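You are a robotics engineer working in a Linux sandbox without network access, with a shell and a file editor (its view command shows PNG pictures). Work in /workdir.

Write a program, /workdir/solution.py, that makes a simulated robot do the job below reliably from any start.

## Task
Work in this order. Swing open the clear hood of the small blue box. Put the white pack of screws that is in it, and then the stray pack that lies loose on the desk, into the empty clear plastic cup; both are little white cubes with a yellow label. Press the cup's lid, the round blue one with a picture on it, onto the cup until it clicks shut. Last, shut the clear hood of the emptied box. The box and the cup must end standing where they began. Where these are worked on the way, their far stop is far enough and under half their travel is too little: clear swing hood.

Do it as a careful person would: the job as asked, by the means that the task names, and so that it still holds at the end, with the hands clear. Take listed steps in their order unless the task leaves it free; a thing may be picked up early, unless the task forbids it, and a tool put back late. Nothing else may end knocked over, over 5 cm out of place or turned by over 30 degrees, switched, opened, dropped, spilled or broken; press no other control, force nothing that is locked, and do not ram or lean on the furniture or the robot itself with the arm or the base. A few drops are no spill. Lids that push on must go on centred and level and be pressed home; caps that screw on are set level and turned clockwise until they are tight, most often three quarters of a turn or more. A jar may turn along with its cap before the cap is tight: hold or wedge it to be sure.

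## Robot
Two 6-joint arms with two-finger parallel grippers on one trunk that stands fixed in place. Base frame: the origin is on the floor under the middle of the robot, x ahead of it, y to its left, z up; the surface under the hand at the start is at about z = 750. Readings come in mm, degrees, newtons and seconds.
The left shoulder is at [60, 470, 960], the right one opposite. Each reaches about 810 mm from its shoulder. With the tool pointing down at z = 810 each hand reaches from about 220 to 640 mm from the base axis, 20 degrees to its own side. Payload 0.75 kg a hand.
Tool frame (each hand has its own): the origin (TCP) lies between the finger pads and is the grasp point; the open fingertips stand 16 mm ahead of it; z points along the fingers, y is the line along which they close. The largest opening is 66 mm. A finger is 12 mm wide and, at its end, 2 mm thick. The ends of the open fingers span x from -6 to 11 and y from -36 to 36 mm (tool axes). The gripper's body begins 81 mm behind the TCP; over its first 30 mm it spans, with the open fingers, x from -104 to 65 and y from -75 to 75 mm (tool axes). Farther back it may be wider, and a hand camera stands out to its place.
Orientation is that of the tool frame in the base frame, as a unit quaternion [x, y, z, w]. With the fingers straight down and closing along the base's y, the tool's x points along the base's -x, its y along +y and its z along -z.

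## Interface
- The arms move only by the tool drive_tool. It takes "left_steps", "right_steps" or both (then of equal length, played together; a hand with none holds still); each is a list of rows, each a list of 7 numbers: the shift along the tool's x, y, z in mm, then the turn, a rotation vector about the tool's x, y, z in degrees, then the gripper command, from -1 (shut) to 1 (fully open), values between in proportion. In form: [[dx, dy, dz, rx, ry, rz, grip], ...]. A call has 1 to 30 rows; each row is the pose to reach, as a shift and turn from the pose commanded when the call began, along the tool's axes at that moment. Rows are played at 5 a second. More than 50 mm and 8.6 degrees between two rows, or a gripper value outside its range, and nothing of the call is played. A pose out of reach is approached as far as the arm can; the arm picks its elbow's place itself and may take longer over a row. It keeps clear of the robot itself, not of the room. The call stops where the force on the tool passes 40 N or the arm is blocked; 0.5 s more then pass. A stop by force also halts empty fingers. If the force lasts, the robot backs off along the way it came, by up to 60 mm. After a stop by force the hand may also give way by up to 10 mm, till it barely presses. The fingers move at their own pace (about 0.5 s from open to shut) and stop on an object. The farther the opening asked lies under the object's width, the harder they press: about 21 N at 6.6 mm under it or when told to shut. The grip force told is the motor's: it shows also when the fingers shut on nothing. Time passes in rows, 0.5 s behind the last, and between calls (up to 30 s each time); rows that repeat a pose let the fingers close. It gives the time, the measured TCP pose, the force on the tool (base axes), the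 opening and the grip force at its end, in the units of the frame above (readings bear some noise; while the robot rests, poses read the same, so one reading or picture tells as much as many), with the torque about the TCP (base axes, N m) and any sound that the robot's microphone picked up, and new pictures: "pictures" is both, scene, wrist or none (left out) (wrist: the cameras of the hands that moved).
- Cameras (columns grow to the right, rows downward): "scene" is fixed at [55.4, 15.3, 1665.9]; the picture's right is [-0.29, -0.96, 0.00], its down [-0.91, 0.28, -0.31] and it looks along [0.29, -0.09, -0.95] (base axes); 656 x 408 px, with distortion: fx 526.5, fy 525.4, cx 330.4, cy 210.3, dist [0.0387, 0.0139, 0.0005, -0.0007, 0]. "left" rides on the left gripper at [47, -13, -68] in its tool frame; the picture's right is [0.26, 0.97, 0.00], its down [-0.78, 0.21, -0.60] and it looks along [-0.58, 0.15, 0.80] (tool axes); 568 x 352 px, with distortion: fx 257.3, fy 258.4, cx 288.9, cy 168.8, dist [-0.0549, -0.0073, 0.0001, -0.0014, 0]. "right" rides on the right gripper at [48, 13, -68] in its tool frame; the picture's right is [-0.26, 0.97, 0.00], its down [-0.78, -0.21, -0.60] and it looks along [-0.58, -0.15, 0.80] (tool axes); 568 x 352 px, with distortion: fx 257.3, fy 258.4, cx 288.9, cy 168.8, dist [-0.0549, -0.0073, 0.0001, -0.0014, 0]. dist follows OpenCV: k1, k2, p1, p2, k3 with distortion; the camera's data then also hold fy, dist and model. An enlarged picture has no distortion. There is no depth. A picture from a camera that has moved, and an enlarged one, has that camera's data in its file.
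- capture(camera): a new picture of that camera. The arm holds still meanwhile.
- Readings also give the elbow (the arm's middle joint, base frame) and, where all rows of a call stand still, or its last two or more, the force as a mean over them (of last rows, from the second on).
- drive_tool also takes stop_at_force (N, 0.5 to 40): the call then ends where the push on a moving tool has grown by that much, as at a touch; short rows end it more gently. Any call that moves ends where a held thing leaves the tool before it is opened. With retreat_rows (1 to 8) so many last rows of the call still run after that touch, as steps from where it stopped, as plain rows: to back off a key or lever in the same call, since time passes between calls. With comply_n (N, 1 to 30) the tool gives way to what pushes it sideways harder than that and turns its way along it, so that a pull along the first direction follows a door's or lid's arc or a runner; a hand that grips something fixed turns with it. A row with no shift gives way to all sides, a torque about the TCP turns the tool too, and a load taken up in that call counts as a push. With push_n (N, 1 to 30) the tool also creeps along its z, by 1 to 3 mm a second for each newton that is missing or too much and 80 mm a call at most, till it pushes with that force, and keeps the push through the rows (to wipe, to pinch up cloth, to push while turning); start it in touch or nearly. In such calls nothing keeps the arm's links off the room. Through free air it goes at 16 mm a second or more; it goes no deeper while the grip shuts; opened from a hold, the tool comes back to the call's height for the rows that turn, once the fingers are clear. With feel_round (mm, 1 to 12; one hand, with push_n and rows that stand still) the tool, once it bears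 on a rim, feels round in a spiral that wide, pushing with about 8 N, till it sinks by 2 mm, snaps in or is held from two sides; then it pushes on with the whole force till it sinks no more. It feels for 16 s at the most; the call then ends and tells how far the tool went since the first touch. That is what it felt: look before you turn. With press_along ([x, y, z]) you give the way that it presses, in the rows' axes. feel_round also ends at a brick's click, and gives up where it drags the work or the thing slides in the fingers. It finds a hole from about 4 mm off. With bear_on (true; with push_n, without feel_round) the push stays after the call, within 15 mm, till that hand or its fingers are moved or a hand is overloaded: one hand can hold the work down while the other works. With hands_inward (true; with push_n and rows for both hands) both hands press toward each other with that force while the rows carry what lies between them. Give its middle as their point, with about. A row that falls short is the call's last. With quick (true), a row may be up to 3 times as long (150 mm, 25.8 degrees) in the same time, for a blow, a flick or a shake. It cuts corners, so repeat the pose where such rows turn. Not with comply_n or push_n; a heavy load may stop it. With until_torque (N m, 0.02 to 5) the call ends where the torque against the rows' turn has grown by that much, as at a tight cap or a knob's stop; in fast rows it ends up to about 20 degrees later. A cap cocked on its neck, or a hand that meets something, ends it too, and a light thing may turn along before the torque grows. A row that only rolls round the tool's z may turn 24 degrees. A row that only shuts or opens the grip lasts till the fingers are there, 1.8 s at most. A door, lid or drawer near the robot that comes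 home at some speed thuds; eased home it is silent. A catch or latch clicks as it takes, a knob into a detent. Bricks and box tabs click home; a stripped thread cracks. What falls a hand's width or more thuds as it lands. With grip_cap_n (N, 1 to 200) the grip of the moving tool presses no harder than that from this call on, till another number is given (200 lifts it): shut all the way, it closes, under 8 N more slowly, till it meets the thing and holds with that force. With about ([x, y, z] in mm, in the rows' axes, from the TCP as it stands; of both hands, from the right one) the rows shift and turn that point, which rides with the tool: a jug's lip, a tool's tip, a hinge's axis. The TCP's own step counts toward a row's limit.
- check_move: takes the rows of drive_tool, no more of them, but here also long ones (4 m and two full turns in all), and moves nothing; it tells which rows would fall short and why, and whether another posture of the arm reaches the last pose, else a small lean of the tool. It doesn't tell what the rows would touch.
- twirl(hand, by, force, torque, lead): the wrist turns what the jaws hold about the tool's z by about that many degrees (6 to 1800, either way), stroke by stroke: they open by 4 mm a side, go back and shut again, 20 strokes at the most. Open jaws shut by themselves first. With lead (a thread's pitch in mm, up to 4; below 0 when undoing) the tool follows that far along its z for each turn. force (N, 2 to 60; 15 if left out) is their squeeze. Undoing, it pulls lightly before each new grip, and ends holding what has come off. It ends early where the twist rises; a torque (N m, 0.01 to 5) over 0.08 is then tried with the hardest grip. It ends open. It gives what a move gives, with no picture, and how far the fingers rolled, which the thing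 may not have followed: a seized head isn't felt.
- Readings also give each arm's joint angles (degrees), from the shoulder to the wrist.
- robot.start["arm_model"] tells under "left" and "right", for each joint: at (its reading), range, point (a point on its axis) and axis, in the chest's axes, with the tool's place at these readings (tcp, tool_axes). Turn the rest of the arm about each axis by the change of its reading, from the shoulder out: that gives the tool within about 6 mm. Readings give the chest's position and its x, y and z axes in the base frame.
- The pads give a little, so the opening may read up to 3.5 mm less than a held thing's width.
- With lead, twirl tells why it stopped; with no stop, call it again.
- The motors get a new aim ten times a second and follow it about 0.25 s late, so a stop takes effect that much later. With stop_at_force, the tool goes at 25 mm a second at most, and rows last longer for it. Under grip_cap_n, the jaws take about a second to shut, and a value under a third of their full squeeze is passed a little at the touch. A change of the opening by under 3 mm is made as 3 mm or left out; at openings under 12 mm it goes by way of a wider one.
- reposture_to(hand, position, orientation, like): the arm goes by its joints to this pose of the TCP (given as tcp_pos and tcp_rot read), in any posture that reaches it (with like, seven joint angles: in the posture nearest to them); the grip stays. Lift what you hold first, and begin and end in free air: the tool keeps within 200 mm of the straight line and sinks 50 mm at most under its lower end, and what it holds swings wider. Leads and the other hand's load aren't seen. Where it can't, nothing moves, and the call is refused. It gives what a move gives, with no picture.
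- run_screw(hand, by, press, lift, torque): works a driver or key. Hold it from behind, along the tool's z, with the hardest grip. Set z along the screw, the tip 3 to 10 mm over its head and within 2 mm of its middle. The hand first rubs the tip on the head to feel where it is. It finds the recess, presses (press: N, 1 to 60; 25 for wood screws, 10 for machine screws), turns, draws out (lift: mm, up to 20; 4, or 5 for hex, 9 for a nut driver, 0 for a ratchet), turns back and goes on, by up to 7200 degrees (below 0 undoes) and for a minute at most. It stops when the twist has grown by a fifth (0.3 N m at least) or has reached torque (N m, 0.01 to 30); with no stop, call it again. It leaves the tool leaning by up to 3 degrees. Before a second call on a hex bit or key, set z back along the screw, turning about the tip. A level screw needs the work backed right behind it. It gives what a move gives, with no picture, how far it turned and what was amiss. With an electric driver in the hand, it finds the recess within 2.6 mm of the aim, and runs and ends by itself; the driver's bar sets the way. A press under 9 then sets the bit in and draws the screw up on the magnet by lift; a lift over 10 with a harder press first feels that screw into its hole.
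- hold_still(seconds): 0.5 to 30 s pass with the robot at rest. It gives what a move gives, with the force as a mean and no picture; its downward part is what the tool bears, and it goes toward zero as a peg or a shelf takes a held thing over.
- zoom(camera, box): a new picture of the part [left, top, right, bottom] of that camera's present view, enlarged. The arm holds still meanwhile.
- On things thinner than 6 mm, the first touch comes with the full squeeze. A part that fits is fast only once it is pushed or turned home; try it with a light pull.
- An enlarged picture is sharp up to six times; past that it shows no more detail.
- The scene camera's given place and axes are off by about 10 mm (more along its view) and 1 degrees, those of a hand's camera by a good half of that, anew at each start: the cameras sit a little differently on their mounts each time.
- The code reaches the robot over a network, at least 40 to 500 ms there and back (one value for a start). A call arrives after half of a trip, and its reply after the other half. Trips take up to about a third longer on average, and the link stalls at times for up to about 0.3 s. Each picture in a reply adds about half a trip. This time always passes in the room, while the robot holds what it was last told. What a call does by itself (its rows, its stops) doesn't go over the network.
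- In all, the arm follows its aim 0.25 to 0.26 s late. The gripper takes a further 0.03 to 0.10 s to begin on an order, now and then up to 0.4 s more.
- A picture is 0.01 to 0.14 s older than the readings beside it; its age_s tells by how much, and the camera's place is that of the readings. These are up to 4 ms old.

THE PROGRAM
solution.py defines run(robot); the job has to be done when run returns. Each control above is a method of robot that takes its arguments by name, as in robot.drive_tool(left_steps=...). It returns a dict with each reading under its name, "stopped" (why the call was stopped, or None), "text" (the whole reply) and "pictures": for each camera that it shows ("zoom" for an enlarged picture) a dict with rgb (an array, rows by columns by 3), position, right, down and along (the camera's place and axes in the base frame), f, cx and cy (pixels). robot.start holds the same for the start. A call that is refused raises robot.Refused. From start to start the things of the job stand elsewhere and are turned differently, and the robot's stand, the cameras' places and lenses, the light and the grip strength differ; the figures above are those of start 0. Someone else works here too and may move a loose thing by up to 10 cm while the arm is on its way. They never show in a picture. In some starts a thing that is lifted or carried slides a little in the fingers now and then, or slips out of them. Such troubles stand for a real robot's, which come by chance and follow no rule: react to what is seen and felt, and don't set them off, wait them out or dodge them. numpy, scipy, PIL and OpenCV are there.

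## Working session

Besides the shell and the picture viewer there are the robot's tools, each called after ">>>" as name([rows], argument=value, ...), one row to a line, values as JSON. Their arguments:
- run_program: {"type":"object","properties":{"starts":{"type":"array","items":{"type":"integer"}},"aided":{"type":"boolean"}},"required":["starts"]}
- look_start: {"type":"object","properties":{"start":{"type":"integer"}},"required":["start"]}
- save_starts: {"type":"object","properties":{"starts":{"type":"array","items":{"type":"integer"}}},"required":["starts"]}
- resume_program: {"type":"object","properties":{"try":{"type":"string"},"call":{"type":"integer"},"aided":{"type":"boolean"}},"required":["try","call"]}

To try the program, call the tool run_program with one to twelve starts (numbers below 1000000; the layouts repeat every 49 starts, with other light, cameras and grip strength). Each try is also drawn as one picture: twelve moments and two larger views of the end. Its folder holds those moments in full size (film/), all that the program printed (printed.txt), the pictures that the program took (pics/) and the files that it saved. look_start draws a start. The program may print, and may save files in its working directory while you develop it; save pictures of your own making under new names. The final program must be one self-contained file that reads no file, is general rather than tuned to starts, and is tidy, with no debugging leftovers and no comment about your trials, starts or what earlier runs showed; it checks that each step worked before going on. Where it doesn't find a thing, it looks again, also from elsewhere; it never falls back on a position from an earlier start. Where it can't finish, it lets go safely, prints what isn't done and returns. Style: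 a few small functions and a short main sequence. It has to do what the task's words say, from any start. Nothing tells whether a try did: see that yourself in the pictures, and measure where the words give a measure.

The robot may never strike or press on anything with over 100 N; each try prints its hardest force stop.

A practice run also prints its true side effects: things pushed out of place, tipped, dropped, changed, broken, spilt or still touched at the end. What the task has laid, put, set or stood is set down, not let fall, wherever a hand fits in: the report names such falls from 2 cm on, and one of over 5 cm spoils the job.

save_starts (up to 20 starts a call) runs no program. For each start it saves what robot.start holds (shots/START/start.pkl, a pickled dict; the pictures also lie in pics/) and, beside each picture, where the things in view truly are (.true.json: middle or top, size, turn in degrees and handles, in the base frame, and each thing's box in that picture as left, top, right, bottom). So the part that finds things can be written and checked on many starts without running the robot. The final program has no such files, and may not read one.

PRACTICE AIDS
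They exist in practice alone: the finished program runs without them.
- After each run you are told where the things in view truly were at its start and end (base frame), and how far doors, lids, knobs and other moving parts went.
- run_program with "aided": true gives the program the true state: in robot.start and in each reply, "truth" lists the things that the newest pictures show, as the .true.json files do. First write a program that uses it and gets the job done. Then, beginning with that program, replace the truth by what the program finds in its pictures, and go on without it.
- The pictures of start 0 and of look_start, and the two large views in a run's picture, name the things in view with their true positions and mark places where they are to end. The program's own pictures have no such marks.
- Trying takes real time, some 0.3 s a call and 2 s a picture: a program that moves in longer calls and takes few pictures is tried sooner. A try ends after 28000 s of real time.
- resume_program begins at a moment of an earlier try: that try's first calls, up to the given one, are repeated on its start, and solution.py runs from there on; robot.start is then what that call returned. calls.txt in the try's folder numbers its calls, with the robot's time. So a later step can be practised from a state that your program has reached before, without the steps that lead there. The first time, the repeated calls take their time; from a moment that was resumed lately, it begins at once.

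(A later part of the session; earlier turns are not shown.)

```bash
cd /workdir && cat src/e_job*
```

```text
# ---------------------------------------------------------------- finding things and ways to them

class Job:
    """The two hands, what each thing may look like, where it was last seen, and where it has to end."""

    def __init__(self, robot):
        self.robot, self.things, self.homes, self.misses, self.troubles = robot, {}, {}, [], 0
        self.wanted = {"box": [BOX], "lid": [LID, FALLEN], "cup": [CUP], "stray": [PACK]}
        self.first_views = None     # the scene as it was at the start
        self.untouched = True       # the box's pack has not been reached for yet
        self.left, self.right = Hand(robot, "left"), Hand(robot, "right")

    def use(self, hand):
        (self.right if hand is self.left else self.left).park()
        return hand

    def others(self, *names):
        return [thing for name, thing in self.things.items() if name not in names]

    def place(self, name, pos, kind=None):
        kind = kind or self.things[name].kind
        self.things[name] = self.things[name]._replace(kind=kind, pos=at_height(pos, kind.level))

    def see(self, hand, name, radius=20):
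        sight = hand.sight(self.things[name], radius)
        if sight is None:
            self.misses.append((name, self.things[name].pos))
        self.things[name] = must(sight, f"the {name} is not where it was")
        return sight


def scene_views(job, centres):
    overview = View(job.robot.capture(camera="scene")["pictures"]["scene"])
    return [View(job.robot.zoom(camera="scene", box=overview.window(centre, 160))["pictures"]["zoom"])
            for centre in centres]


def overlook(job, point):
    """Bring the nearer hand to where its camera has a point well in view."""
    hand = job.use(job.left if point[1] >= 0 else job.right)
    rot = attitude(hand.bearing(point))
    hand.travel(at_height(point, CRUISE + 80) + 150 * backward(rot), rot)
    return hand


def hand_views(job, centres):
    return [overlook(job, centre).look(centre, 160) for centre in centres]


def search(job, viewer):
    """The best sight of each wanted thing on the whole desk, or None if one of them does not show."""
    centres = [vec(x, y, DESK + 50) for y in (200, 0, -200, -400) for x in (290, 490)]
    views, found = viewer(job, centres), {}
    job.first_views = job.first_views or views
    for name, kinds in job.wanted.items():
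        if name in found:
            continue
        avoid, shown = [sight for other, sight in found.items() if (name, other) != ("pack", "box")], views
        if PALE in kinds and viewer is scene_views:     # much of the clutter has a pack's bare outline
            shown = [view.changes(first, job.others()) for view, first in zip(views, job.first_views)]
        elif PALE in kinds:
            kinds = [PACK]
        sights = [recognise(view, kind, centre, 145, avoid, 0.7 if viewer is scene_views else 3)
                  for view, centre in zip(shown, centres) for kind in kinds]

        def merit(sight):
            missed = sum(apart(sight.pos, pos) < 45 for missing, pos in job.misses if missing == name)
            return sight.match * 0.8 ** missed - min(apart(sight.pos, job.things.get(name, sight).pos), 100) / 800

        sight = max(sights, key=merit)
        log('survey', name, sight.kind.level, sight.pos, np.array(sorted(s.match for s in sights)[-6:]) * 100, TRUTH(job.robot, sight)) #DBG
        if sight.match < sight.kind.least:
            print(f"The {name} does not show.")
            return None
        if sight.kind is LID and "stand" in job.things and apart(sight.pos, job.things["cup"].pos) < 40:
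            name, sight = "cup", sight._replace(kind=SEALED)        # the lid lies on the cup and hides it
        level = turn([0, 0, heading(sight.rot[:, 0])])
        found[name] = sight._replace(pos=at_height(sight.pos, sight.kind.level), rot=level)
    return found


def survey(job, viewer):
    """Find the things, if need be with the hands' cameras, and set their places right by a close look at the box."""
    found = must(search(job, viewer) or viewer is scene_views and search(job, hand_views), "a thing is not to be seen")
    before = job.things
    job.things = {name: thing for name, thing in before.items() if name not in job.wanted} | found
    if "stray" in found:
        job.wanted["stray"] = [PALE, TIPPED]
    shift = view_box(job).pos - found.pop("box").pos
    for name, sight in found.items():
        job.place(name, sight.pos + shift)
    if "pack" in found:     # the packs look alike; they are told apart by the one that has stayed put
        twins = job.things["pack"], job.things["stray"]
        job.things["pack"], job.things["stray"] = min(twins, twins[::-1], key=lambda pair: min(
            apart(pair[0].pos, before["pack"].pos), apart(pair[1].pos, before["stray"].pos)))
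    job.homes.setdefault("cup", job.see(overlook(job, job.things["cup"].pos), "cup", 60).pos)


def backward(rot):
    """The level direction away from where a hand's camera looks."""
    return unit(at_height(rot[:, 0], 0))


def choose(job, hand, name, places, rots, opening, slide=0):
    """The first of the roomiest attitudes in which the hand brings its fingertips to each place, clear of other things.

    It comes down wide open, and may have to slide up from so far back. After trouble it makes do with less room.
    """
    narrow, wide, ways = hull(opening) + TIP, hull(OPEN) + TIP, []
    for rot in rots:
        tcps = [place - rot @ TIP for place in places]
        overs = [hand.drawn_in(over, rot) for tcp in tcps for over in (tcp - 38 * rot[:, 2], at_height(tcp, CRUISE))]
        bodies = [tcp + back * backward(rot) + narrow @ rot.T for tcp in tcps for back in {0, slide}]
        room = clearance(np.concatenate(bodies + [over + wide @ rot.T for over in overs]), job.others(name))
        if room > 7 - 1.5 * job.troubles:
            stretched = max(hand.span(tcp, rot) for tcp in tcps) > SPAN[0]
            ways.append((-(min(room, 16) // 4), stretched, rot, tcps + overs))
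    ways.sort(key=lambda way: way[:2])
    return next((rot for _, _, rot, tcps in ways if all(hand.reaches(tcp, rot) for tcp in tcps)), None)


def attitudes(hand, point, pitches, yaws=range(0, 360, 15)):
    """Attitudes in the order of liking: upright first, and facing away from the shoulder."""
    bearing = hand.bearing(point)
    pairs = [((yaw - bearing + 180) % 360 - 180, pitch) for yaw in yaws for pitch in pitches]
    pairs.sort(key=lambda pair: abs(pair[0]) + 10 * abs(pair[1]))
    return [attitude(bearing + yaw, pitch) for yaw, pitch in pairs if abs(yaw) <= 120]


def home_in(job, hand, name, rot, distances):
    """Come down on a thing along the fingers, looking at it from each of these distances."""
    first = job.things[name].pos - distances[0] * rot[:, 2]
    wider = first + 0.4 * (distances[0] - 50) * backward(rot)       # shows more of what lies round it
    hand.travel(wider if hand.reaches(wider, rot) else first, rot)
    thing = job.see(hand, name, 55)
    for distance in distances[1:]:
        hand.move(hand.drawn_in(thing.pos - distance * rot[:, 2], rot), rot)
        thing = job.see(hand, name)
    return thing


def on_box(box, x, z, y=0):
    """A point measured from the middle of the hood's axis."""
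    return box.pos + box.rot @ [x, y, HINGE + z]


def free_spots(job, name, near, room):
    """Places on the desk before the box with this much room round them, the near and roomy ones first.

    After trouble the order is stirred, so that a bad choice is not repeated.
    """
    corner = at_height(job.things["box"].pos, DESK)
    spots = [corner + [x, y, 0] for x in range(-170, -49, 20) for y in range(-400, 1, 20)]
    rated = [(spot, clearance(spot, job.others(name))) for spot in spots]
    rated.sort(key=lambda pair: apart(pair[0], near) - 3 * min(pair[1], 85) + np.random.uniform(0, 30 * job.troubles))
    return [spot for spot, free in rated if free > room]


# ---------------------------------------------------------------- taking and setting down

SLIDE = 24.0                # how far beside a round thing the fingers come down


def close_on(job, hand, name, force):
    """Shut the fingers on a thing and note how it sits in them."""
    thing = job.things[name]
    width = hand.grip(0, force)
    must(thing.kind.width - 8 < width < thing.kind.width + 3, f"the {name} is not in the fingers")
    hand.load = Load(name, (thing.pos - hand.pos) @ hand.rot, width, -np.degrees(np.arcsin(hand.rot[2, 0])))


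def release(job, hand):
    """Open the fingers and lift them, off a round thing sideways first; it is taken to stand where it was held."""
    name, offset = hand.load[:2]
    job.place(name, hand.pos + hand.rot @ offset)
    hand.load = None
    hand.grip(min(hand.width + 16, OPEN))
    if not job.things[name].kind.square:
        hand.move(hand.pos + SLIDE * backward(hand.rot), step=5)
    hand.move(hand.pos + 40 * UP, step=8)
    hand.opening = OPEN


def way_to(job, hand, name, pitches, thing=None):
    """The attitude in which to take a thing, or one that would lie so; a pack is taken by two of its sides."""
    thing = thing or job.things[name]
    yaws = heading(thing.rot[:, 0]) + np.arange(0, 360, 90 if thing.kind.square else 15)
    tips = at_height(thing.pos, max(thing.kind.top - 11, DESK + 2))
    return choose(job, hand, name, [tips], attitudes(hand, tips, pitches, yaws),
                  min(thing.kind.width + 18, OPEN), 0 if thing.kind.square else SLIDE)


def spot_for(job, hand, kind):
    """A spot where the right hand can take this hand's load from above: its pose there, and this hand's attitude."""
    name, pitch = hand.load.name, hand.load.pitch
    for most, lean, spot in product((50, 38), (0, 15), free_spots(job, name, hand.pos, 55)):
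        rot = choose(job, hand, name, [spot + 10 * UP], attitudes(hand, spot, [min(pitch, most)]), OPEN)
        if rot is not None:
            thing = Sight(kind, at_height(spot, kind.level), turn([0, 0, heading(rot[:, 1])]), (), 1)
            if way_to(job, job.right, name, [lean], thing) is not None:
                return thing, rot
    raise Trouble(f"there is no room for the {name}")


def set_down(job, hand):
    name, offset = hand.load[:2]
    kind = job.things[name].kind
    thing, rot = spot_for(job, hand, PACK if kind is BOXED else FALLEN if name == "lid" else kind)
    place = thing.pos + 2 * UP - rot @ offset
    hand.travel(place + 25 * UP, rot)
    hand.move(place, rot, 6)
    must(hand.pos[2] < place[2] + 8, f"something lies under the {name}")
    job.things[name] = thing
    release(job, hand)


def pinch(job, hand, name, rot, depth, force):
    """Take a round thing by its rim; the fingers come down beside it and slide in level.

    If it does not show from there, a second look from above has to bear out that it is still in its place.
    """
    hand.opening = OPEN
    aside, depth = SLIDE * backward(rot), min(depth, job.things[name].kind.level - DESK - 2)
    for distances in ((110, 55), (55,)):
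        thing = home_in(job, hand, name, rot, distances)
        hand.move(thing.pos + aside + 8 * UP - rot @ TIP, rot)
        hand.move(thing.pos + aside - depth * UP - rot @ TIP, rot, 6, within=1.5)
        beside = hand.sight(thing, 10)
        if beside:
            thing = job.things[name] = beside
            break
        if len(distances) > 1:
            hand.move(hand.pos + 30 * UP, rot, 8)
    hand.move(thing.pos - depth * UP - rot @ TIP, rot, 5)
    close_on(job, hand, name, force)
    return thing


# ---------------------------------------------------------------- the hood

ASTRIDE = 60.0              # the fingers' opening on the hood, so that opening them fully frees it
# The hand's leans in a twist; the arch's shape lets it open best when upright and shut best when leant back.
OPENING, SHUTTING = np.linspace(24, 8, 6), np.linspace(18, 45, 10)


def arch(angle):
    return outline(np.insert(ARCH, 1, 0, 1), 240)[:, 0] @ turn([0, angle, 0]).T


def stance(job, least):
    """How the left hand gets at the hood, one finger before it and one behind, leaning back by least or more.

    Gives a function to the tool's pose from the fingertips' place and their lean.
    """
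    box = job.things["box"]
    for pitch in range(0, 21, 2):
        def pose(x, z, lean, pitch=pitch):
            rot = box.rot @ turn([0, -lean, 0]) @ attitude(-90, pitch)
            return on_box(box, x, z) - rot @ TIP, rot

        if job.left.reaches(*pose(0, 22, least), SPAN[0] + 0.7 * pitch):
            break
    return pose


def before_box(job, thing, margin):
    """Would the left hand meet this thing while it works the hood, or reaches into the full box?"""
    box = job.things["box"]
    poses = [stance(job, SHUTTING[0])(-13, 13, SHUTTING[-1])]
    if in_box(job, "pack"):
        poses.append((on_box(box, -24, -14), box.rot @ attitude(0, 57)))
    return min(gap(pos + (hull(OPEN) + TIP) @ rot.T, thing) for pos, rot in poses) < margin


def view_box(job):
    """Look at the box from the side, where the hood's angle shows."""
    hand = job.use(job.left)
    hand.opening = OPEN
    fresh = apart(hand.pos, job.things["box"].pos) > 100
    for offset in ([-100, 0, 200], [-20, 0, 122])[not fresh:]:
        rot = job.things["box"].rot @ turn([0, -25, 0]) @ attitude(-90)
        hand.travel(on_box(job.things["box"], 0, -15) - rot @ offset, rot)
        box = job.see(hand, "box", 85 if fresh else 30)
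    return box


def twist_hood(job, leans, pushes):
    """Set the fingers astride the hood, slide the box home, and turn the hood past its catch, bearing down on it."""
    hand, box, place = job.left, job.things["box"], stance(job, min(leans))
    points = arch(box.extra[0] + leans[0])
    level = max(z for z in np.arange(0, 35, 0.5) if np.ptp(points[points[:, 2] > z, 0]) > ASTRIDE)
    chord = points[points[:, 2] > level, 0]

    def pose(lean, above=0, shift=0):
        x, _, z = turn([0, -lean, 0]) @ [(chord.min() + chord.max()) / 2, 0, level + above]
        pos, rot = place(x, z, lean)
        return pos + shift, rot

    hand.opening = ASTRIDE
    hand.move(*pose(leans[0], 55))
    hand.move(*pose(leans[0], 5), 8)
    hand.follow([pose(leans[0])] * 2, 10)
    log('touch', leans[0], hand.pos - pose(leans[0])[0], hand.width, vec(*hand.reply['left_contact_force'])) #DBG
    must(abs(hand.pos[2] - pose(leans[0])[0][2]) < 8, "the hood is not between the fingers")
    way = job.homes.setdefault("box", box.pos) - box.pos
    hand.follow([pose(leans[0], 0, part * way) for part in easing(np.linalg.norm(way) / 4)], 13)
    job.place("box", box.pos + way)
    with suppress(Trouble):     # a catch that gives can stop the arm; the next look tells what came of it
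        for lean, push in zip(leans, np.minimum(pushes[0] + 2.5 * np.arange(len(leans)), pushes[1])):
            hand.follow([pose(lean, 0, way)], push)
            log('twist', lean, push, hand.pos - pose(lean, 0, way)[0], hand.width, vec(*hand.reply['left_contact_force']), STATE(job.robot)[:1]) #DBG
< truncated lines 314-371 >
...catch does not take"))
    raise Trouble("the hood does not shut")


# ---------------------------------------------------------------- the packs

ANY_PITCH = (0, 15, -15, 22, -22, 30, -30, 40, -40, 50, -50)


def in_box(job, name):
    """Is a pack in the box, or so close before it that it has to be taken from the front?"""
    if name not in job.things:
        return job.untouched
    x, y, _ = (job.things[name].pos - job.things["box"].pos) @ job.things["box"].rot
    return -75 < x < 35 and abs(y) < 35


def aim_at_label(hand, pack):
    """How far a pack is from where it was thought to be, by its label as the hand sees it on its way in."""
    view = hand.look(pack.pos - 10 * UP, 45)
    label = max((snap(view, label_model, pack.pos + pack.rot @ [0, y, z], pack.rot, [1.5, 6, 3, 2, 2, 2], 14)
                 for y, z in product((-10, -5, 0, 5, 10), (-4, 0, 4))), key=lambda sight: sight.match)
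    log('label', label.pos - pack.pos, turn_of(label.rot @ pack.rot.T), label.match) #DBG
    return label.pos - pack.pos if label.match > 0.5 else np.zeros(3)


def draw_out(job, hand, name):
    """Reach in under the open hood, over the tray's rim, and draw the pack out."""
    box = home_in(job, hand, "box", job.things["box"].rot @ attitude(0, 30), (150, 105))
    if job.things.setdefault(name, box).kind is not TIPPED:
        job.place(name, job.things[name].pos, BOXED)
    job.wanted[name], job.untouched = [PALE, TIPPED], False
    pack, box = job.see(hand, name, 25), box._replace(pos=hand.recall(BOX))
    x, y, _ = (pack.pos - box.pos) @ box.rot
    log('pack in box', x, y, heading(box.rot.T @ pack.rot[:, 0])) #DBG
    rot = box.rot @ attitude(0, 57)
    grasp = on_box(box, min(x - 2, -6), -23, y) - rot @ [0, 0, 16]
    hand.opening = 40
    hand.move(grasp - 75 * rot[:, 2], rot)
    hand.move(grasp - 35 * rot[:, 2], rot)
    shift = aim_at_label(hand, pack)
    grasp, job.things[name] = grasp + shift, pack._replace(pos=pack.pos + shift)
    hand.move(grasp - 27 * rot[:, 2], rot, 6, within=1.2)
    hand.move(grasp, rot, 6)
    close_on(job, hand, name, 16)
    hand.move(grasp - 60 * rot[:, 2] + 2 * UP, rot, 6)
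    hand.move(hand.pos + 70 * UP, box.rot @ attitude(0, 45))


def unbox(job, name):
    """Take a pack from the box's front with the left hand, and set it on the desk for the right one."""
    if job.things["box"].extra[0] < HOOD_TRAVEL - 7:
        open_hood(job)
    bring_cup(job)
    hand, box = job.use(job.left), job.things["box"]
    if apart(job.things.get(name, box).pos, box.pos) < 40:
        draw_out(job, hand, name)
    else:
        take_pack(job, hand, name, box.rot @ attitude(0, 30))
    set_down(job, hand)


def take_pack(job, hand, name, rot):
    job.use(hand)
    hand.opening = OPEN
    pack = home_in(job, hand, name, rot, (160, 90, 45))
    rot = turn([0, 0, (heading(pack.rot[:, 0]) - heading(rot[:, 1]) + 45) % 90 - 45]) @ rot
    grasp = at_height(pack.pos, pack.kind.top - 11) - rot @ TIP
    hand.opening = 44
    hand.move(grasp - 20 * rot[:, 2], rot, within=1.5)
    hand.move(grasp, rot, 6)
    close_on(job, hand, name, 16)
    hand.move(grasp - 45 * rot[:, 2] + 5 * UP, rot, 8)


def move_pack(job, name):
    """Fetch a pack from where it lies awkwardly to a free spot."""
    for hand in (job.right, job.left):
        rot = way_to(job, hand, name, ANY_PITCH)
        if rot is not None:
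            take_pack(job, hand, name, rot)
            return set_down(job, hand)


def shows_in_cup(job, hand, name, rot):
    """Does a look into the cup, from above or else aslant, show this pack in it? The second one covers the first."""
    hand.opening = OPEN
    for back in (0, 35):
        hand.travel(job.things["cup"].pos + 62 * UP + back * backward(rot), rot)
        cup = job.things["cup"] = hand.sight(job.things["cup"], 35) or job.things["cup"]
        view = hand.look(cup.pos - 35 * UP, 45)
        first, second = (recognise(view, kind, cup.pos, 8, lean=8).match for kind in STACKED)
        log('incup', name, back, first, second, STATE(job.robot)) #DBG
        if max(first, second) > 0.56 and (name == "pack" or second > first - 0.05):
            return True
    return False


def lower_into_cup(job, hand, rot):
    """Let the held pack go inside the cup's mouth, as deep as the fingers fit.

    It hides much of the cup, so the hand looks from the side; once more if the cup does not show from above.
    """
    for _ in range(2):
        hand.travel(job.things["cup"].pos + rot @ [0, 70, -110], rot)
        cup = job.see(hand, "cup", 55)
        hand.move(cup.pos + 55 * UP, rot)
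        above = hand.sight(cup, 10)
        if above:
            cup = job.things["cup"] = above
            break
    hand.move(cup.pos + 20 * UP - rot @ TIP, rot, within=1.5)
    hand.move(cup.pos - 4 * UP - rot @ TIP, rot, 6)
    log('drop', STATE(job.robot)) #DBG
    hand.load = None
    hand.grip(hand.width + 7)
    hand.move(cup.pos + 30 * UP - rot @ TIP, rot, 8)


def put_in_cup(job, name):
    if in_box(job, name):
        unbox(job, name)
    bring_cup(job)
    hand = job.right
    if way_to(job, hand, name, ANY_PITCH[:3]) is None:
        move_pack(job, name)
    take_pack(job, hand, name, must(way_to(job, hand, name, ANY_PITCH[:3]), f"there is no way to the {name}"))
    rot = over_cup(job)
    with suppress(Slip):        # it may have fallen into the cup all the same
        lower_into_cup(job, hand, rot)
    must(shows_in_cup(job, hand, name, rot), f"the {name} is not in the cup")
    del job.things[name], job.wanted[name]


# ---------------------------------------------------------------- the cup and its lid

def over_cup(job):
    return must(way_to(job, job.right, "cup", (0, 10)), "there is no way to the cup")


def way_for_cup(job, start, end):
    """The hand that can carry the cup low from one spot to another, and its attitude for that."""
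    way = np.linspace(at_height(start, DESK), at_height(end, DESK), 13)
    if clearance(way[2:-2], job.others("cup")) > job.things["cup"].kind.radius:
        for pitch, hand in product((0, 10, 20, 30), (job.right, job.left)):
            rot = choose(job, hand, "cup", way[::6] + 80 * UP, attitudes(hand, start, [pitch]), OPEN, SLIDE)
            if rot is not None:
                return end, hand, rot
    return None


def route_for_cup(job, spots):
    """The legs by which the cup gets to one of these spots: straight, or else with a stop between."""
    start = job.things["cup"].pos
    routes = [[spot] for spot in spots]
    routes += [[stop, spot] for spot in spots[:2] for stop in free_spots(job, "cup", (start + spot) / 2, 55)[:25]]
    legs = ([way_for_cup(job, *ends) for ends in zip([start] + route, route)] for route in routes)
    return must(next(filter(all, legs), None), "there is no way for the cup")


def carry_cup(job, spot, hand, rot, measured=False):
    """Carry the cup low to a spot. The hands differ a little about places, so a measured way is kept as it is."""
    before, cup = job.things["cup"], pinch(job, job.use(hand), "cup", rot, 10, 8)
    start = hand.pos
    way = at_height(spot - (before if measured and apart(before.pos, cup.pos) < 40 else cup).pos, 0)
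    hand.move(start + 15 * UP, rot, 5)
    hand.move(start + way + 15 * UP, rot, 10)
    hand.move(start + way, rot, 4)
    release(job, hand)
    must(apart(home_in(job, hand, "cup", rot, [55]).pos, cup.pos + way) < 15, "the cup is not where it was set")


def suits_cup(job, spot, pitches, margin):
    """On this spot, could the right hand get at the cup, and would it leave the box and the stray pack free?"""
    def stray_free():
        return any(way_to(trial, hand, "stray", ANY_PITCH) is not None for hand in (job.right, job.left))

    trial = copy(job)
    trial.things = dict(job.things)
    trial.place("cup", spot)
    if before_box(job, trial.things["cup"], margin) or way_to(trial, job.right, "cup", pitches) is None:
        return False
    if "stray" not in job.things or stray_free():
        return True
    del trial.things["cup"]
    return not stray_free()


def bring_cup(job):
    """Stand the cup where it suits, with some play, unless it does so where it is."""
    cup, play = job.things["cup"], (vec(6, 10, 0), vec(-8, -4, 0), vec(5, -8, 0))
    if not suits_cup(job, cup.pos, (0, 10), 14):
        spots = (spot for spot in free_spots(job, "cup", cup.pos, 65)
                 if all(suits_cup(job, spot + shift, [0], 20) for shift in play))
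        for leg in route_for_cup(job, list(islice(spots, 6))):
            carry_cup(job, *leg)


def way_home(job):
    """The way from the cup to where it began, measured in the scene camera if that shows it both now and then."""
    job.use(job.left).park()
    cup = job.things["cup"]
    way = job.homes["cup"] - cup.pos
    now = recognise(scene_views(job, [cup.pos])[0], cup.kind, cup.pos, 80, lean=0.7)
    then = max((recognise(view, CUP, now.pos + way, 45, lean=0.7) for view in job.first_views),
               key=lambda sight: sight.match)
    log('way home', way, then.pos - now.pos, now.match, then.match) #DBG
    return at_height(then.pos - now.pos if all(s.match > s.kind.least for s in (now, then)) else way, 0)


def return_cup(job, early=False):
    """Stand the cup where it began; early, only if it leaves the way to the hood free there."""
    for _ in range(4):
        cup = job.things["cup"]
        home = cup.pos + way_home(job)
        if apart(home, cup.pos) < 15 or early and before_box(job, cup._replace(pos=home), 24):
            return
        carry_cup(job, *route_for_cup(job, [home])[0], measured=True)
    raise Trouble("the cup does not get back to where it began")


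def lay_lid(job):
    """Take the lid and lay it on the cup, centred and level."""
    bring_cup(job)
    hand = job.use(job.right)
    hand.clicked = False
    ways = ([way_to(job, hand, name, [pitch]) for name in ("lid", "cup")] for pitch in (0, 10, 20, 30))
    ways = (way for way in ways if all(rot is not None for rot in way))
    rot, above = must(next(ways, None), "there is no way for the lid")
    cup = home_in(job, hand, "cup", above, (90, 35))
    lid = pinch(job, hand, "lid", rot, 9, 16)
    if lid.kind is LID:
        job.things["stand"] = lid._replace(kind=STAND)
    hand.move(hand.pos + 30 * UP, rot, 6)
    cup = cup._replace(pos=hand.recall(CUP))
    hand.travel(cup.pos + 45 * UP, above)
    middle = hand.pos + hand.rot @ hand.load.offset
    held = snap(hand.look(middle, 45), lid_model, middle, hand.rot @ rot.T, [3, 3, 3, 5, 5, .01], 12)
    log('held', (held.pos - hand.pos) @ hand.rot, hand.load.offset, turn_of(held.rot), held.match) #DBG
    must(held.match > LID.least, "the lid has shifted in the fingers")
    rot = turn(np.degrees(np.cross(above @ hand.rot.T @ held.rot[:, 2], UP))) @ above
    seat = at_height(cup.pos, SEALED.level) - 0.5 * backward(rot) - rot @ hand.rot.T @ (held.pos - hand.pos)
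    hand.move(seat + 12 * UP, rot, 6, within=1)
    hand.move(seat, rot, 3)
    hand.follow([(seat, rot)] * 2, 7)
    log('probe', hand.pos - seat, vec(*hand.reply['right_contact_force'])) #DBG
    must(hand.pos[2] > seat[2] - 5.5, "the cup is not under the lid")
    hand.ease()
    log('lid', hand.pos - seat, vec(*hand.reply['right_contact_force']), hand.width, STATE(job.robot)) #DBG
    release(job, hand)
    del job.things["lid"]
    job.place("cup", cup.pos, SEALED)


def take_lid_off(job):
    """Take a lid that lies badly on the cup and set it on the desk."""
    hand, rot = job.use(job.right), over_cup(job)
    job.things["lid"] = job.things["cup"]
    job.place("cup", pinch(job, hand, "lid", rot, 9, 16).pos, CUP)
    hand.move(hand.pos + 30 * UP, rot, 6)
    set_down(job, hand)


def press_lid(job):
    """Press on the middle of the lid with the fingertips, harder and harder, till it clicks."""
    hand, rot = job.use(job.right), over_cup(job)
    touch = home_in(job, hand, "cup", rot, [50]).pos - rot @ TIP
    must(hand.tilt < 3.3 + job.troubles, "the lid lies askew")
    hand.opening = 30
    hand.move(touch + 15 * UP, rot, within=1.5)
    hand.move(touch + 3 * UP, rot, 4)
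    for push in (4, 8, 12, 16, 19, 22, 25, 27, 29, 31):
        hand.follow([(touch, rot)] * 2, push)
        log('press', push, hand.pos - touch, vec(*hand.reply['right_contact_force']), STATE(job.robot)[-2:]) #DBG
        if hand.clicked:
            break
    hand.follow([(touch, rot)] * 2, 4)
    hand.move(touch + 40 * UP, rot, 8)
    hand.opening = OPEN


def shut_cup(job):
    hand = job.right
    if job.things["cup"].kind is SEALED and not hand.clicked:
        take_lid_off(job)
    if job.things["cup"].kind is CUP:
        lay_lid(job)
        if not hand.clicked:
            press_lid(job)
    must(hand.clicked, "the lid does not click")
    job.wanted = {"box": [BOX], "cup": [SEALED]}
    home_in(job, hand, "cup", over_cup(job), [50])


# ---------------------------------------------------------------- the job

def let_go(job, hand):
    """Set down what a hand still holds, and take the hand away."""
    if hand.load and hand.load.name == "cup":
        hand.move(at_height(hand.pos, job.things["cup"].kind.level - (hand.rot @ hand.load.offset)[2]), step=4)
        release(job, hand)
    if not hand.load and hand.opening == 0 and hand.width > 2:
        hand.grip(min(hand.width + 10, OPEN))
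    if hand.pos[2] < CRUISE - 30:
        with suppress(Trouble):
            hand.move(hand.pos - 60 * hand.rot[:, 2], step=8)
    if hand.load:
        set_down(job, hand)
    hand.opening = OPEN
    hand.park()


def attempt(job, step):
    """Do a step; after trouble clear the hands, find the things anew, by turns with other cameras, and try again."""
    job.troubles = 0
    for viewer in (None if job.things else scene_views, scene_views, scene_views, hand_views, scene_views, hand_views):
        try:
            if viewer:
                let_go(job, job.left)
                let_go(job, job.right)
                survey(job, viewer)
            step(job)
            return True
        except Exception as trouble:        # also a refused call, or a fit that has no solution
            print("Trouble:", trouble)
            job.troubles += 1
            log('TROUBLE', trouble, STATE(job.robot)) #DBG
    return False


def run(robot):
    job = Job(robot)
    steps = [("open the hood", open_hood),
             ("put the box's pack into the cup", lambda job: put_in_cup(job, "pack")),
             ("put the stray pack into the cup", lambda job: put_in_cup(job, "stray")),
             ("press the lid onto the cup", shut_cup),
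             ("bring the cup back", lambda job: return_cup(job, early=True)),
             ("shut the hood", shut_hood),
             ("leave the cup where it began", return_cup)]
    while steps and attempt(job, steps[0][1]):
        steps.pop(0)
    for hand in (job.left, job.right):
        with suppress(Exception):
            let_go(job, hand)
    print("Not done: " + ", ".join(words for words, _ in steps) if steps else "Done.")
```

View /workdir/v/a.png

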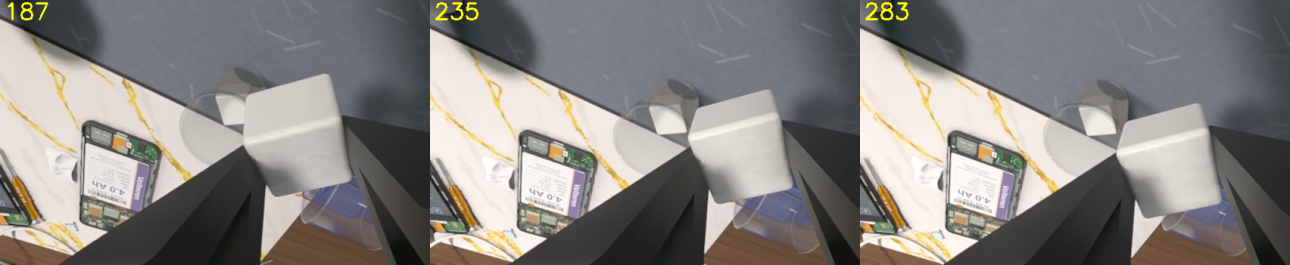

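```bash
cd /workdir && cat src/c_things.py src/d_hand.py
```

```text
# ---------------------------------------------------------------- what the things look like

HINGE = 30.0                # the hood's axis above the tray's rim
HOOD_TRAVEL = 72.0
# The shut hood's arch from its lip to its back edge, (x, z) from the axis.
ARCH = np.array([(-35.9, -26.2), (-36.4, -10), (-35.9, 0), (-34.8, 10), (-32.3, 20.2), (-27.7, 29.3), (-20.5, 35.3),
                 (-12.3, 38.9), (-5, 39.4), (3, 38.4), (12.3, 35.3), (20.5, 31.3), (28.7, 25.2), (34.8, 17.2),
                 (36.9, 10), (35.9, 2), (30.7, -4.5)])


def facing(pieces, inner, eye):
    """The pieces, run so that a point lies on their inner side as seen from the eye."""
    side = (np.cross(pieces[:, 1] - pieces[:, 0], inner - pieces[:, 0]) * (eye - pieces[:, 0])).sum(1)
    return np.where(side[:, None, None] > 0, pieces, pieces[:, ::-1])


def finger_model(eye):
    """The dark open fingers, in the tool's axes."""
    sides = ([[15.3, 48.9, -18], [8.5, 35.2, 15]], [[7.5, 33, 16], [-1, 33, 16]], [[-2, 33.1, 15], [-13.5, 36.1, -18]])
    pieces = [facing(outline(np.multiply(side, [1, way, 1]), count), vec(3, 34.5 * way, 5), eye)[:, ::-1]
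              for way in (1, -1) for side, count in zip(sides, (14, 8, 14))]
    return [Edges(np.concatenate(pieces), "grey", True, 0.1, 1)]


def pack_model(eye):
    return [Edges(rectangle(12.85, 12.85, 0, 3), "grey", True, 0.06, 1)]


def pale_pack_model(eye):
    """A pack on any ground; on a white one it may be the darker of the two."""
    return [Edges(rectangle(12.85, 12.85, 0, 3), "grey", False, 0.03, 1)]


def tipped_pack_model(eye):
    return [Edges(rectangle(12.85, 10.85, 0, 3), "grey", False, 0.03, 1)]


def upturned_label_model(eye):
    return [Edges(rectangle(11.7, 9.8, 0, 2)[:, ::-1], "blue", True, 0.05, 1)]


def label_model(eye):
    """The yellow label on a pack's front, from the middle of its top."""
    sides = outline([[-13, 11.7, -15], [-13, 11.7, -2], [-13, -11.7, -2], [-13, -11.7, -15]], 30)
    return [Edges(facing(sides, vec(-13, 0, -11), eye)[:, ::-1], "blue", True, 0.1, 1)]


def cup_model(eye):
    return [Edges(circle(27.2, 0), "grey", False, 0.015, 0.65), Edges(circle(18.8, -88), "grey", False, 0.015, 0.35)]


def lid_model(eye):
    return [Edges(circle(19.25, 0), "red", True, 0.04, 0.3), Edges(circle(23.15, 0), "red", True, 0.04, 0.3),
            Edges(circle(31.45, -2), "blue", True, 0.04, 0.4)]


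def glaring_lid_model(eye):
    """The lid with a lamp mirrored in its flat top: a white disc in a blue rim."""
    return [Edges(circle(28.9, 0), "red", True, 0.1, 0.5), Edges(circle(28.9, 0)[:, ::-1], "blue", True, 0.04, 0.5)]


def box_model(eye, angle=0.0):
    """The blue tray and hinge pins, and the clear hood swung open by an angle; from the left, its far cheek tells most."""
    hinge, side = HINGE * UP, 5.5 * unit(np.cross([0, 1, 0], eye - HINGE * UP))
    pins = [facing(outline([[0, 32 * way, HINGE], [0, 38 * way, HINGE]], 5) + side * k, hinge, eye)
            for way in (1, -1) for k in (1, -1)]
    arches = [outline(np.insert(ARCH, 1, y, 1), 36) for y in (-38.5, 38.5)]
    ends = [outline([[x, -36, z], [x, 36, z]], count) for (x, z), count in zip(ARCH[[0, -1]], (18, 13))]
    cheeks = [outline([[-35.8, y, -24.4], [-14.4, y, -11.8]], 12) for y in (-38, 38) if y < 0 or eye[1] < 36]
    hood = [Edges(np.concatenate(part) @ turn([0, angle, 0]).T + hinge, "grey", False, 0.02, weight)
            for part, weight in ((arches, 0.2), (ends, 0.16), (cheeks, 0.16))]
    return [Edges(rectangle(39.4, 36.8, 0, 6) + [7, 0, 0], "blue", True, 0.04, 0.37),
            Edges(np.concatenate(pins), "blue", True, 0.04, 0.11), *hood]


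# level: the height of a model's origin; top: of the thing; yaws and extras: what is tried first;
# least: the match that counts as seen; lean: how well a sight tells the upright, in degrees.
Kind = namedtuple("Kind", "name models level top radius width square yaws extras least lean")
PACK = Kind("pack", [pack_model], DESK + 21.5, DESK + 22, 18, 26, 10, range(-45, 45, 10), [()], 0.6, 20)
BOXED = PACK._replace(level=PACK.level + 4)
PALE = PACK._replace(models=[pale_pack_model], least=0.64)
STACKED = [PALE._replace(level=DESK + 42), PALE._replace(level=DESK + 64)]      # in the tapering cup
TIPPED = PALE._replace(models=[tipped_pack_model, upturned_label_model], level=DESK + 25.5, top=DESK + 26,
                       yaws=range(-90, 90, 10))
CUP = Kind("cup", [cup_model], DESK + 89.5, DESK + 90, 28, 54, 0, [0], [()], 0.4, 1.0)
LID = Kind("lid", [lid_model, glaring_lid_model], DESK + 116, DESK + 116, 32, 63, 0, [0], [()], 0.5, 0.4)
FALLEN = LID._replace(level=DESK + 7, top=DESK + 7)
STAND = LID._replace(top=DESK + 108, radius=18, width=36)
SEALED = LID._replace(name="shut cup", level=DESK + 93, top=DESK + 93)
BOX = Kind("box", [box_model], DESK + 8, DESK + 82, 55, 84, 35, range(-24, 25, 6),
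           [(angle,) for angle in range(0, 73, 9)], 0.35, 1.5)


def recognise(view, kind, near, radius, avoid=(), lean=3.0):
    """The best sight of a thing near a point; its match tells whether it is there at all."""
    near, reach = at_height(near, kind.level), np.clip(2.5 * view.scale(near), 3, 14)

    def best(starts):
        fits = [(snap(view, model, pos, rot, [5, 5, 1.5, lean, lean, 6] + [12] * len(extra), reach, extra), model)
                for model, pos, rot, extra in starts]
        return max(fits, key=lambda fit: fit[0].match)

    def level_part(model):
        return [edges for edges in model(500 * UP) if np.abs(edges.pieces[..., 2]).max() < 5]

    sight, model = best((model, pos, rot, extra) for model in kind.models for extra in kind.extras[::4]
                        for pos, rot in scan(view, level_part(model), near, radius, kind.yaws, avoid))
    return best((model, sight.pos, sight.rot, extra) for extra in kind.extras)[0]._replace(kind=kind)


# ---------------------------------------------------------------- hands

def hull(opening):
    """Points on the outside of a hand, from between its fingertips, in the tool's axes."""
    fingers = [(x, way * (opening / 2 + y), 16 - back) for back in range(0, 97, 8) for way in (1, -1)
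               for x in (8.2 + 0.21 * back, max(-1.7 - 0.35 * back, -29)) for y in (0, min(1.5 + 0.41 * back, 24))]
    camera = product((38, 55), range(-26, 27, 13), [-64])
    body = [(x, y, z) for x in np.linspace(-104, 65, 14) for z in (-81, -130)
            for y in np.linspace(-1, 1, 11) * np.interp(x, (-104, -26, 26, 65), (26, 75, 75, 30))]
    wrist = product((-45, 0, 45), (-45, 0, 45), range(-150, -251, -25))
    return np.array([*fingers, *camera, *body, *wrist]) - TIP


def gap(points, thing):
    """How far these points keep from a thing, taken as a round or square column."""
    kind, beyond = thing.kind, np.abs((points - thing.pos) @ thing.rot)[..., :2] - thing.kind.square
    beside = np.linalg.norm(np.maximum(beyond, 0), axis=-1) + kind.square - kind.width / 2
    return np.maximum(beside, points[..., 2] - kind.top).min()


def clearance(points, things):
    """How far these points keep from the things and from the arms' stand."""
    return min([(points[..., ::2] - MOUNT).max(-1).min()] + [gap(points, thing) for thing in things])


def in_tool(view, pos, rot):
    """A view in the axes of a tool that has this pose."""
    return view.moved(-rot.T @ pos, rot.T)


# What a hand holds: its name, its place in the tool's axes, its width, and the hand's pitch when it took it.
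Load = namedtuple("Load", "name offset width pitch")


class Hand(Arm):
    """An arm with its camera. Its own fingers tell it how the camera sits, and the things how the joints do."""

    def __init__(self, robot, side):
        self.pictures, self.mount = [], None
        self.seen, self.last, self.clues = {}, None, []
        self.tilt = 0.0     # of the thing that it saw last
        super().__init__(robot, side)
        self.camera = in_tool(View(robot.start["pictures"][side]), *self.reading)

    def read(self, reply):
        super().read(reply)
        picture = (reply.get("pictures") or {}).get(self.side)
        if picture and self.width > OPEN - 1:
            self.pictures.append(picture)
            self.mount, self.pictured = None, self.reading

    def grip(self, opening, force=200):
        self.last = None
        return super().grip(opening, force)

    def in_room(self, view):
        """A view given in the tool's axes, from where the camera truly is."""
        if self.mount is None:
            blend = np.mean([picture["rgb"] for picture in self.pictures], 0)
            fingers = in_tool(View({**self.pictures[-1], "rgb": blend}), *self.pictured)
            self.mount = max((snap(fingers, finger_model, vec(*shift), np.eye(3), [6, 6, 6, .4, .4, .4], 12)
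                              for shift in product((-9, 0, 9), (-9, 0, 9), (-7, 7))), key=lambda sight: sight.match)
            log(self.side, 'mount', len(self.pictures), self.mount.pos, self.mount.match) #DBG
        return in_tool(view, self.mount.pos, self.mount.rot).moved(self.pos, self.rot)

    def look(self, point, radius):
        box = self.in_room(self.camera).window(point, radius)
        picture = self.robot.zoom(camera=self.side, box=box)["pictures"]["zoom"]
        return self.in_room(in_tool(View(picture), *self.reading))

    def learn(self, sight):
        """Fit the joints' offsets to all sights so far: things stand upright at a known height, and stay put.

        A sight is kept as a matrix that gives the thing's place and tilt from the offsets and a 1.
        """
        kind, turning = sight.kind, self.jacobian[3:]
        slope = np.r_[self.jacobian[:3] + np.cross(np.radians(turning.T), sight.pos - self.pos).T, turning[:2]]
        tilt = np.degrees(np.cross(UP, sight.rot[:, 2]))[:2]
        form = np.c_[slope, np.r_[sight.pos - kind.level * UP, tilt] - slope @ self.offsets]
        self.clues += list(form[2:] / [[1.5], [kind.lean], [kind.lean]])
        if self.last is kind:
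            drift = (form - self.seen[kind.name])[:2]
            if np.linalg.norm(drift @ np.r_[self.offsets, 1]) < 3 + np.linalg.norm(drift[:, :6] * PLAY):
                self.clues += list(drift / 0.8)
        self.seen[kind.name], self.last, self.tilt = form, kind, np.linalg.norm(tilt)
        before, clues = self.rot, np.r_[self.clues, np.eye(6, 7) / PLAY[:, None]]
        self.offsets = least_squares(lambda offsets: clues @ np.r_[offsets, 1], self.offsets, loss="soft_l1").x
        self.locate()
        return sight._replace(pos=self.recall(kind), rot=turn([0, 0, heading(self.rot @ before.T @ sight.rot[:, 0])]))

    def recall(self, kind):
        """Where this hand saw such a thing last, by all that it knows now."""
        return at_height(self.seen[kind.name] @ np.r_[self.offsets, 1], kind.level)

    def sight(self, thing, radius=20):
        """Where a thing is now, if it is near where it was; just where it is expected, a fainter sight will do."""
        sight = recognise(self.look(thing.pos, thing.kind.radius + radius), thing.kind, thing.pos, radius)
        log(self.side, 'sight', sight.kind.name, sight.pos, turn_of(sight.rot), sight.extra, sight.match) #DBG
        if sight.match < thing.kind.least * (0.8 if apart(sight.pos, thing.pos) < 10 else 1):
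            return None
        sight = self.learn(sight)
        log('   ->', sight.pos, 'off', self.offsets, TRUTH(self.robot, sight)) #DBG
        return sight

    def travel(self, pos, rot):
        """Go up, across and down to near a pose; to and from its parking place the arm swings round drawn in."""
        watch = {"pictures": "wrist"} if len(self.pictures) < 7 else {}
        if apart(self.pos, pos) > 40 or np.linalg.norm(turn_of(rot @ self.rot.T)) > 30:
            if self.pos[2] < CRUISE - 10:
                self.move(self.drawn_in(at_height(self.pos, CRUISE), self.rot))
            near, far = sorted((self.pos, pos), key=lambda point: apart(point, self.shoulder))
            if apart(near, self.shoulder) < 280 and abs(self.bearing(far) - self.bearing(near)) > 15:
                corner = self.shoulder + 290 * unit(at_height(far - self.shoulder, 0)) + 50 * UP
                self.swing(corner, attitude(self.bearing(far)), **watch)
            self.swing(self.drawn_in(at_height(pos, max(pos[2], CRUISE)), rot), rot, **watch)
        self.move(self.drawn_in(pos, rot), rot, 30)

    def park(self):
        """Take the hand aside, out of the scene camera's and the other arm's way."""
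        place = self.shoulder + (vec(200, -30, 80) if self.side == "left" else vec(220, -130, 80))
        if np.linalg.norm(self.pos - place) > 20:
            self.travel(place, attitude(self.bearing(place)))
```

```bash
cd /workdir && cat src/b_see.py; sed -n 310,375p src/e_job.py
```

```text
# ---------------------------------------------------------------- pictures

# Short straight pieces (n, 2, 3) of a thing's outline that show in a channel of the picture. They are
# "signed" if the channel is higher on their inner side; a change by "faint" counts as half an edge.
Edges = namedtuple("Edges", "pieces channel signed faint weight")
Sight = namedtuple("Sight", "kind pos rot extra match")


class View:
    """A picture without distortion, in log brightness, with its camera's place and axes."""

    def __init__(self, picture):
        self.place = vec(*picture["position"])
        self.axes = np.array([picture[name] for name in ("right", "down", "along")], float)
        self.focal = vec(picture["f"], picture.get("fy", picture["f"]))
        self.centre = vec(picture["cx"], picture["cy"])
        rgb = np.ascontiguousarray(picture["rgb"])
        if picture.get("dist") is not None:
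            lens = np.r_[np.c_[np.diag(self.focal), self.centre], [[0, 0, 1]]]
            rgb = cv2.undistort(rgb, lens, vec(*picture["dist"]))
        self.size = vec(*rgb.shape[1::-1])
        self.light = light = np.log(cv2.GaussianBlur(rgb.astype(np.float32), (0, 0), 0.8) + 20)
        self.channels = {"grey": light.mean(2), "blue": light[..., 2] - light[..., :2].mean(2),
                         "red": light[..., 0]}

    def moved(self, pos, rot):
        """The same picture with its camera carried along by a turn and a shift."""
        view = copy(self)
        view.place, view.axes = pos + rot @ self.place, self.axes @ rot.T
        return view

    def changes(self, earlier, kept):
        """The same picture, blank wherever an earlier one shows the same, except round the kept things."""
        change = cv2.GaussianBlur(np.abs(self.light - earlier.light).max(2), (0, 0), 3) > 0.1
        shown = cv2.dilate(change.astype(np.uint8), np.ones((int(30 * self.scale(kept[0].pos)),) * 2))
        for thing in kept:
            cv2.circle(shown, np.int32(self.pixel(thing.pos)), int(60 * self.scale(thing.pos)), 1, -1)
        view = copy(self)
        view.channels = {name: np.where(shown, channel, np.float32("nan")) for name, channel in self.channels.items()}
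        return view

    def pixel(self, points):
        local = (points - self.place) @ self.axes.T
        return local[..., :2] / np.maximum(local[..., 2:], 1) * self.focal + self.centre

    def scale(self, point):
        """Pixels per mm at a point."""
        return self.focal[0] / max((point - self.place) @ self.axes[2], 1)

    def window(self, point, radius):
        """The part of the picture around a point, for zoom."""
        half = np.minimum(radius * self.scale(point), self.size / 2)
        middle = np.clip(self.pixel(point), half, self.size - half)
        return [int(v) for v in np.r_[middle - half, middle + half]]

    def sample(self, channel, pixels):
        return cv2.remap(self.channels[channel], pixels.astype(np.float32), None, cv2.INTER_LINEAR,
                         borderValue=np.nan)


def outline(corners, count):
    """A line through the corners in short pieces; counterclockwise, its inner side is the enclosed one."""
    corners = np.array(corners, float)
    run = np.r_[0, np.cumsum(np.linalg.norm(np.diff(corners, axis=0), axis=1))]
    marks = np.linspace(0, run[-1], count + 1)
    points = np.stack([np.interp(marks, run, c) for c in corners.T], -1)
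    return np.stack([points[:-1], points[1:]], 1)


def circle(radius, z):
    angles = np.linspace(0, 2 * np.pi, 61)
    points = np.c_[radius * np.cos(angles), radius * np.sin(angles), z + 0 * angles]
    return np.stack([points[:-1], points[1:]], 1)


def rectangle(x, y, z, corner):
    """The straight sides of a rounded rectangle with these half sizes."""
    half = np.r_[outline([[corner - x, -y, z], [x - corner, -y, z]], 14),
                 outline([[x, corner - y, z], [x, y - corner, z]], 14)]
    return np.r_[half, half * [-1, -1, 1]]


def alignment(slope, edges):
    """Slopes (complex) as marks up to 1 long; those of unsigned edges point to twice their angle."""
    power = 1 if edges.signed else 2
    slope = np.where(np.isfinite(slope), slope, 0)
    return slope ** power / (np.abs(slope) ** power + edges.faint ** power)


def scan(view, shape, around, radius, yaws, avoid):
    """The best few poses of a shape that lies level near a point, found in a straightened top view."""
    cell = max(0.5, 1 / view.scale(around))
    size = max(apart(edges.pieces, [0, 0]).max() for edges in shape) + 2
    marks = np.arange(-radius - size, radius + size, cell)
    plane = np.stack([*np.meshgrid(marks, marks), np.zeros((len(marks),) * 2)], -1) + around
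    pixels, maps = view.pixel(plane), np.zeros((len(yaws), *plane.shape[:2]), np.float32)
    for edges in shape:
        down, right = np.gradient(view.sample(edges.channel, pixels))
        field = alignment(2 * (right + 1j * down), edges)
        for total, yaw in zip(maps, yaws):
            ends = edges.pieces @ turn([0, 0, yaw]).T
            normal = unit(ends[:, 1] - ends[:, 0]) @ [1j, -1, 0]
            kernel = np.zeros((2 * int(size / cell) + 1,) * 2, complex)
            spots = np.rint(ends.mean(1)[:, 1::-1] / cell).astype(int) + len(kernel) // 2
            np.add.at(kernel, tuple(spots.T), normal ** (2 - edges.signed) * edges.weight / len(ends))
            total += sum(cv2.filter2D(part(field), -1, part(kernel), borderType=0) for part in (np.real, np.imag))
    maps = gaussian_filter(maps, (0, 0.8 / cell, 0.8 / cell))
    maps[:, apart(plane, around) > radius] = -1
    for other in avoid:
        maps[:, apart(plane, other.pos) < other.kind.radius] = -1
        if other.kind.name == "lid":
            maps[:, apart(pixels, view.pixel(other.pos)) < other.kind.radius * view.scale(other.pos)] = -1
    poses = []
    for _ in range(3):
        yaw, row, column = np.unravel_index(maps.argmax(), maps.shape)
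        poses.append((plane[row, column], turn([0, 0, yaws[yaw]])))
        maps[:, apart(plane, plane[row, column]) < 6] = -1
    return poses


def snap(view, model, pos, rot, spread, reach, extra=()):
    """Pull a model's outline onto the edges within reach (pixels) of it.

    model(eye, *extra) lists its Edges as seen from a place in its own axes. spread says how sure
    the given values are: x, y, z, the three turns and the extra ones.
    """
    spread, eye = vec(*spread), (view.place - pos) @ rot

    def state(x):
        x = x * spread
        return pos + x[:3], turn(x[3:6]) @ rot, extra + x[6:]

    def drawn(x):
        p, r, more = state(x)
        return view.pixel(np.concatenate([edges.pieces for edges in model(eye, *more)]) @ r.T + p)

    shape, x = model(eye, *extra), np.zeros(len(spread))
    cuts = np.cumsum([len(edges.pieces) for edges in shape])[:-1]
    for width in np.geomspace(reach, 1.2, 9):
        ends = drawn(x)
        middle, along = ends.mean(1), unit(ends[:, 1] - ends[:, 0] + 1e-9)
        normal, steps = along[:, ::-1] * [1, -1], np.linspace(-2, 2, 25) * width
        probes = middle[:, None] + steps[:, None] * normal[:, None]
        pull, trust, match = [], [], 0
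        for edges, at, n, a in zip(shape, *(np.split(v, cuts) for v in (probes, normal, along))):
            across, lengthwise = (view.sample(edges.channel, at + d[:, None])
                                  - view.sample(edges.channel, at - d[:, None]) for d in (n, a))
            mark = np.maximum(alignment(across + 1j * lengthwise, edges).real, 0)
            near = np.exp(-0.5 * (steps / width) ** 2)
            share = np.nan_to_num(mark * across ** 2) * near
            pull.append(share @ steps / (share.sum(1) + 1e-9))
            trust.append((mark * near).max(1) * edges.weight * 100 / len(at))
            match += edges.weight * np.mean(alignment(across + 1j * lengthwise, edges).real @ near) / near.sum()
        pull, trust = np.concatenate(pull), np.concatenate(trust)
        slopes = np.array([((drawn(x + d) - ends).mean(1) * normal).sum(1) for d in 0.01 * np.eye(len(x))]) * 100
        step = 0 * x
        for _ in range(4):
            weighted = slopes * trust / (width ** 2 + 4 * (pull - step @ slopes) ** 2)
            step = np.linalg.solve(weighted @ slopes.T + np.eye(len(x)), weighted @ pull - x)
        x = x + step
    return Sight(None, *state(x), match)
    with suppress(Trouble):     # a catch that gives can stop the arm; the next look tells what came of it
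        for lean, push in zip(leans, np.minimum(pushes[0] + 2.5 * np.arange(len(leans)), pushes[1])):
            hand.follow([pose(lean, 0, way)], push)
            log('twist', lean, push, hand.pos - pose(lean, 0, way)[0], hand.width, vec(*hand.reply['left_contact_force']), STATE(job.robot)[:1]) #DBG
            if hand.clicked and leans is SHUTTING:
                break
            if hand.width > OPEN - 3:
                hand.opening = ASTRIDE - 3
    hand.ease()
    log('eased', hand.width, STATE(job.robot)[:1]) #DBG
    hand.grip(OPEN)
    log('freed', hand.width, STATE(job.robot)[:1]) #DBG
    hand.move(hand.pos - 50 * hand.rot[:, 2], step=8)


def roll_hood(job, first, last):
    """Take the loose hood along with the shut fingertips, from one angle off the upright to another."""
    hand, place = job.left, stance(job, 18)
    points = arch(job.things["box"].extra[0])
    radius = np.interp(first, np.degrees(np.arctan2(points[:, 0], points[:, 2])), np.linalg.norm(points, axis=1))

    def pose(angle, above):
        x, _, z = turn([0, angle, 0]) @ UP * (radius + above)
        return place(x, z, 25)

    hand.opening = 0
    hand.move(*pose(first, 35))
    hand.move(*pose(first, 4), 7)
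    hand.follow([pose(angle, -5) for angle in np.r_[first, np.linspace(first, last, 15)]], 0)
    log('roll', last, hand.pos - pose(last, 0)[0], vec(*hand.reply['left_contact_force']), STATE(job.robot)[:1]) #DBG
    hand.move(*pose(last, 8), 6)
    hand.move(at_height(hand.pos, DESK + 135))


def open_hood(job):
    bring_cup(job)
    pushes, at_stop = iter([(14, 22), (18, 26), (22, 28), (22, 30)]), False
    for _ in range(10):
        angle = view_box(job).extra[0]
        if at_stop and angle > HOOD_TRAVEL - 7:
            return
        at_stop = angle > HOOD_TRAVEL - 25
        if angle < 9:
            twist_hood(job, OPENING, must(next(pushes, None), "the hood's catch does not give"))
        else:
            roll_hood(job, 6, 6 + min(45, HOOD_TRAVEL + 10 - angle))
    raise Trouble("the hood does not open")


def shut_hood(job):
    if before_box(job, job.things["cup"], 10):
        bring_cup(job)
    pushes = iter([(17, 33), (23, 36), (23, 38)])
    for _ in range(10):
        angle = view_box(job).extra[0]
        job.left.clicked &= angle < 8
        if job.left.clicked and apart(job.things["box"].pos, job.homes["box"]) < 15:
            return
        if angle > 12:
            roll_hood(job, -8, -8 - min(45, angle + 3))
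        else:
            twist_hood(job, SHUTTING, must(next(pushes, None), "the hood's catch does not take"))
    raise Trouble("the hood does not shut")


# ---------------------------------------------------------------- the packs
```

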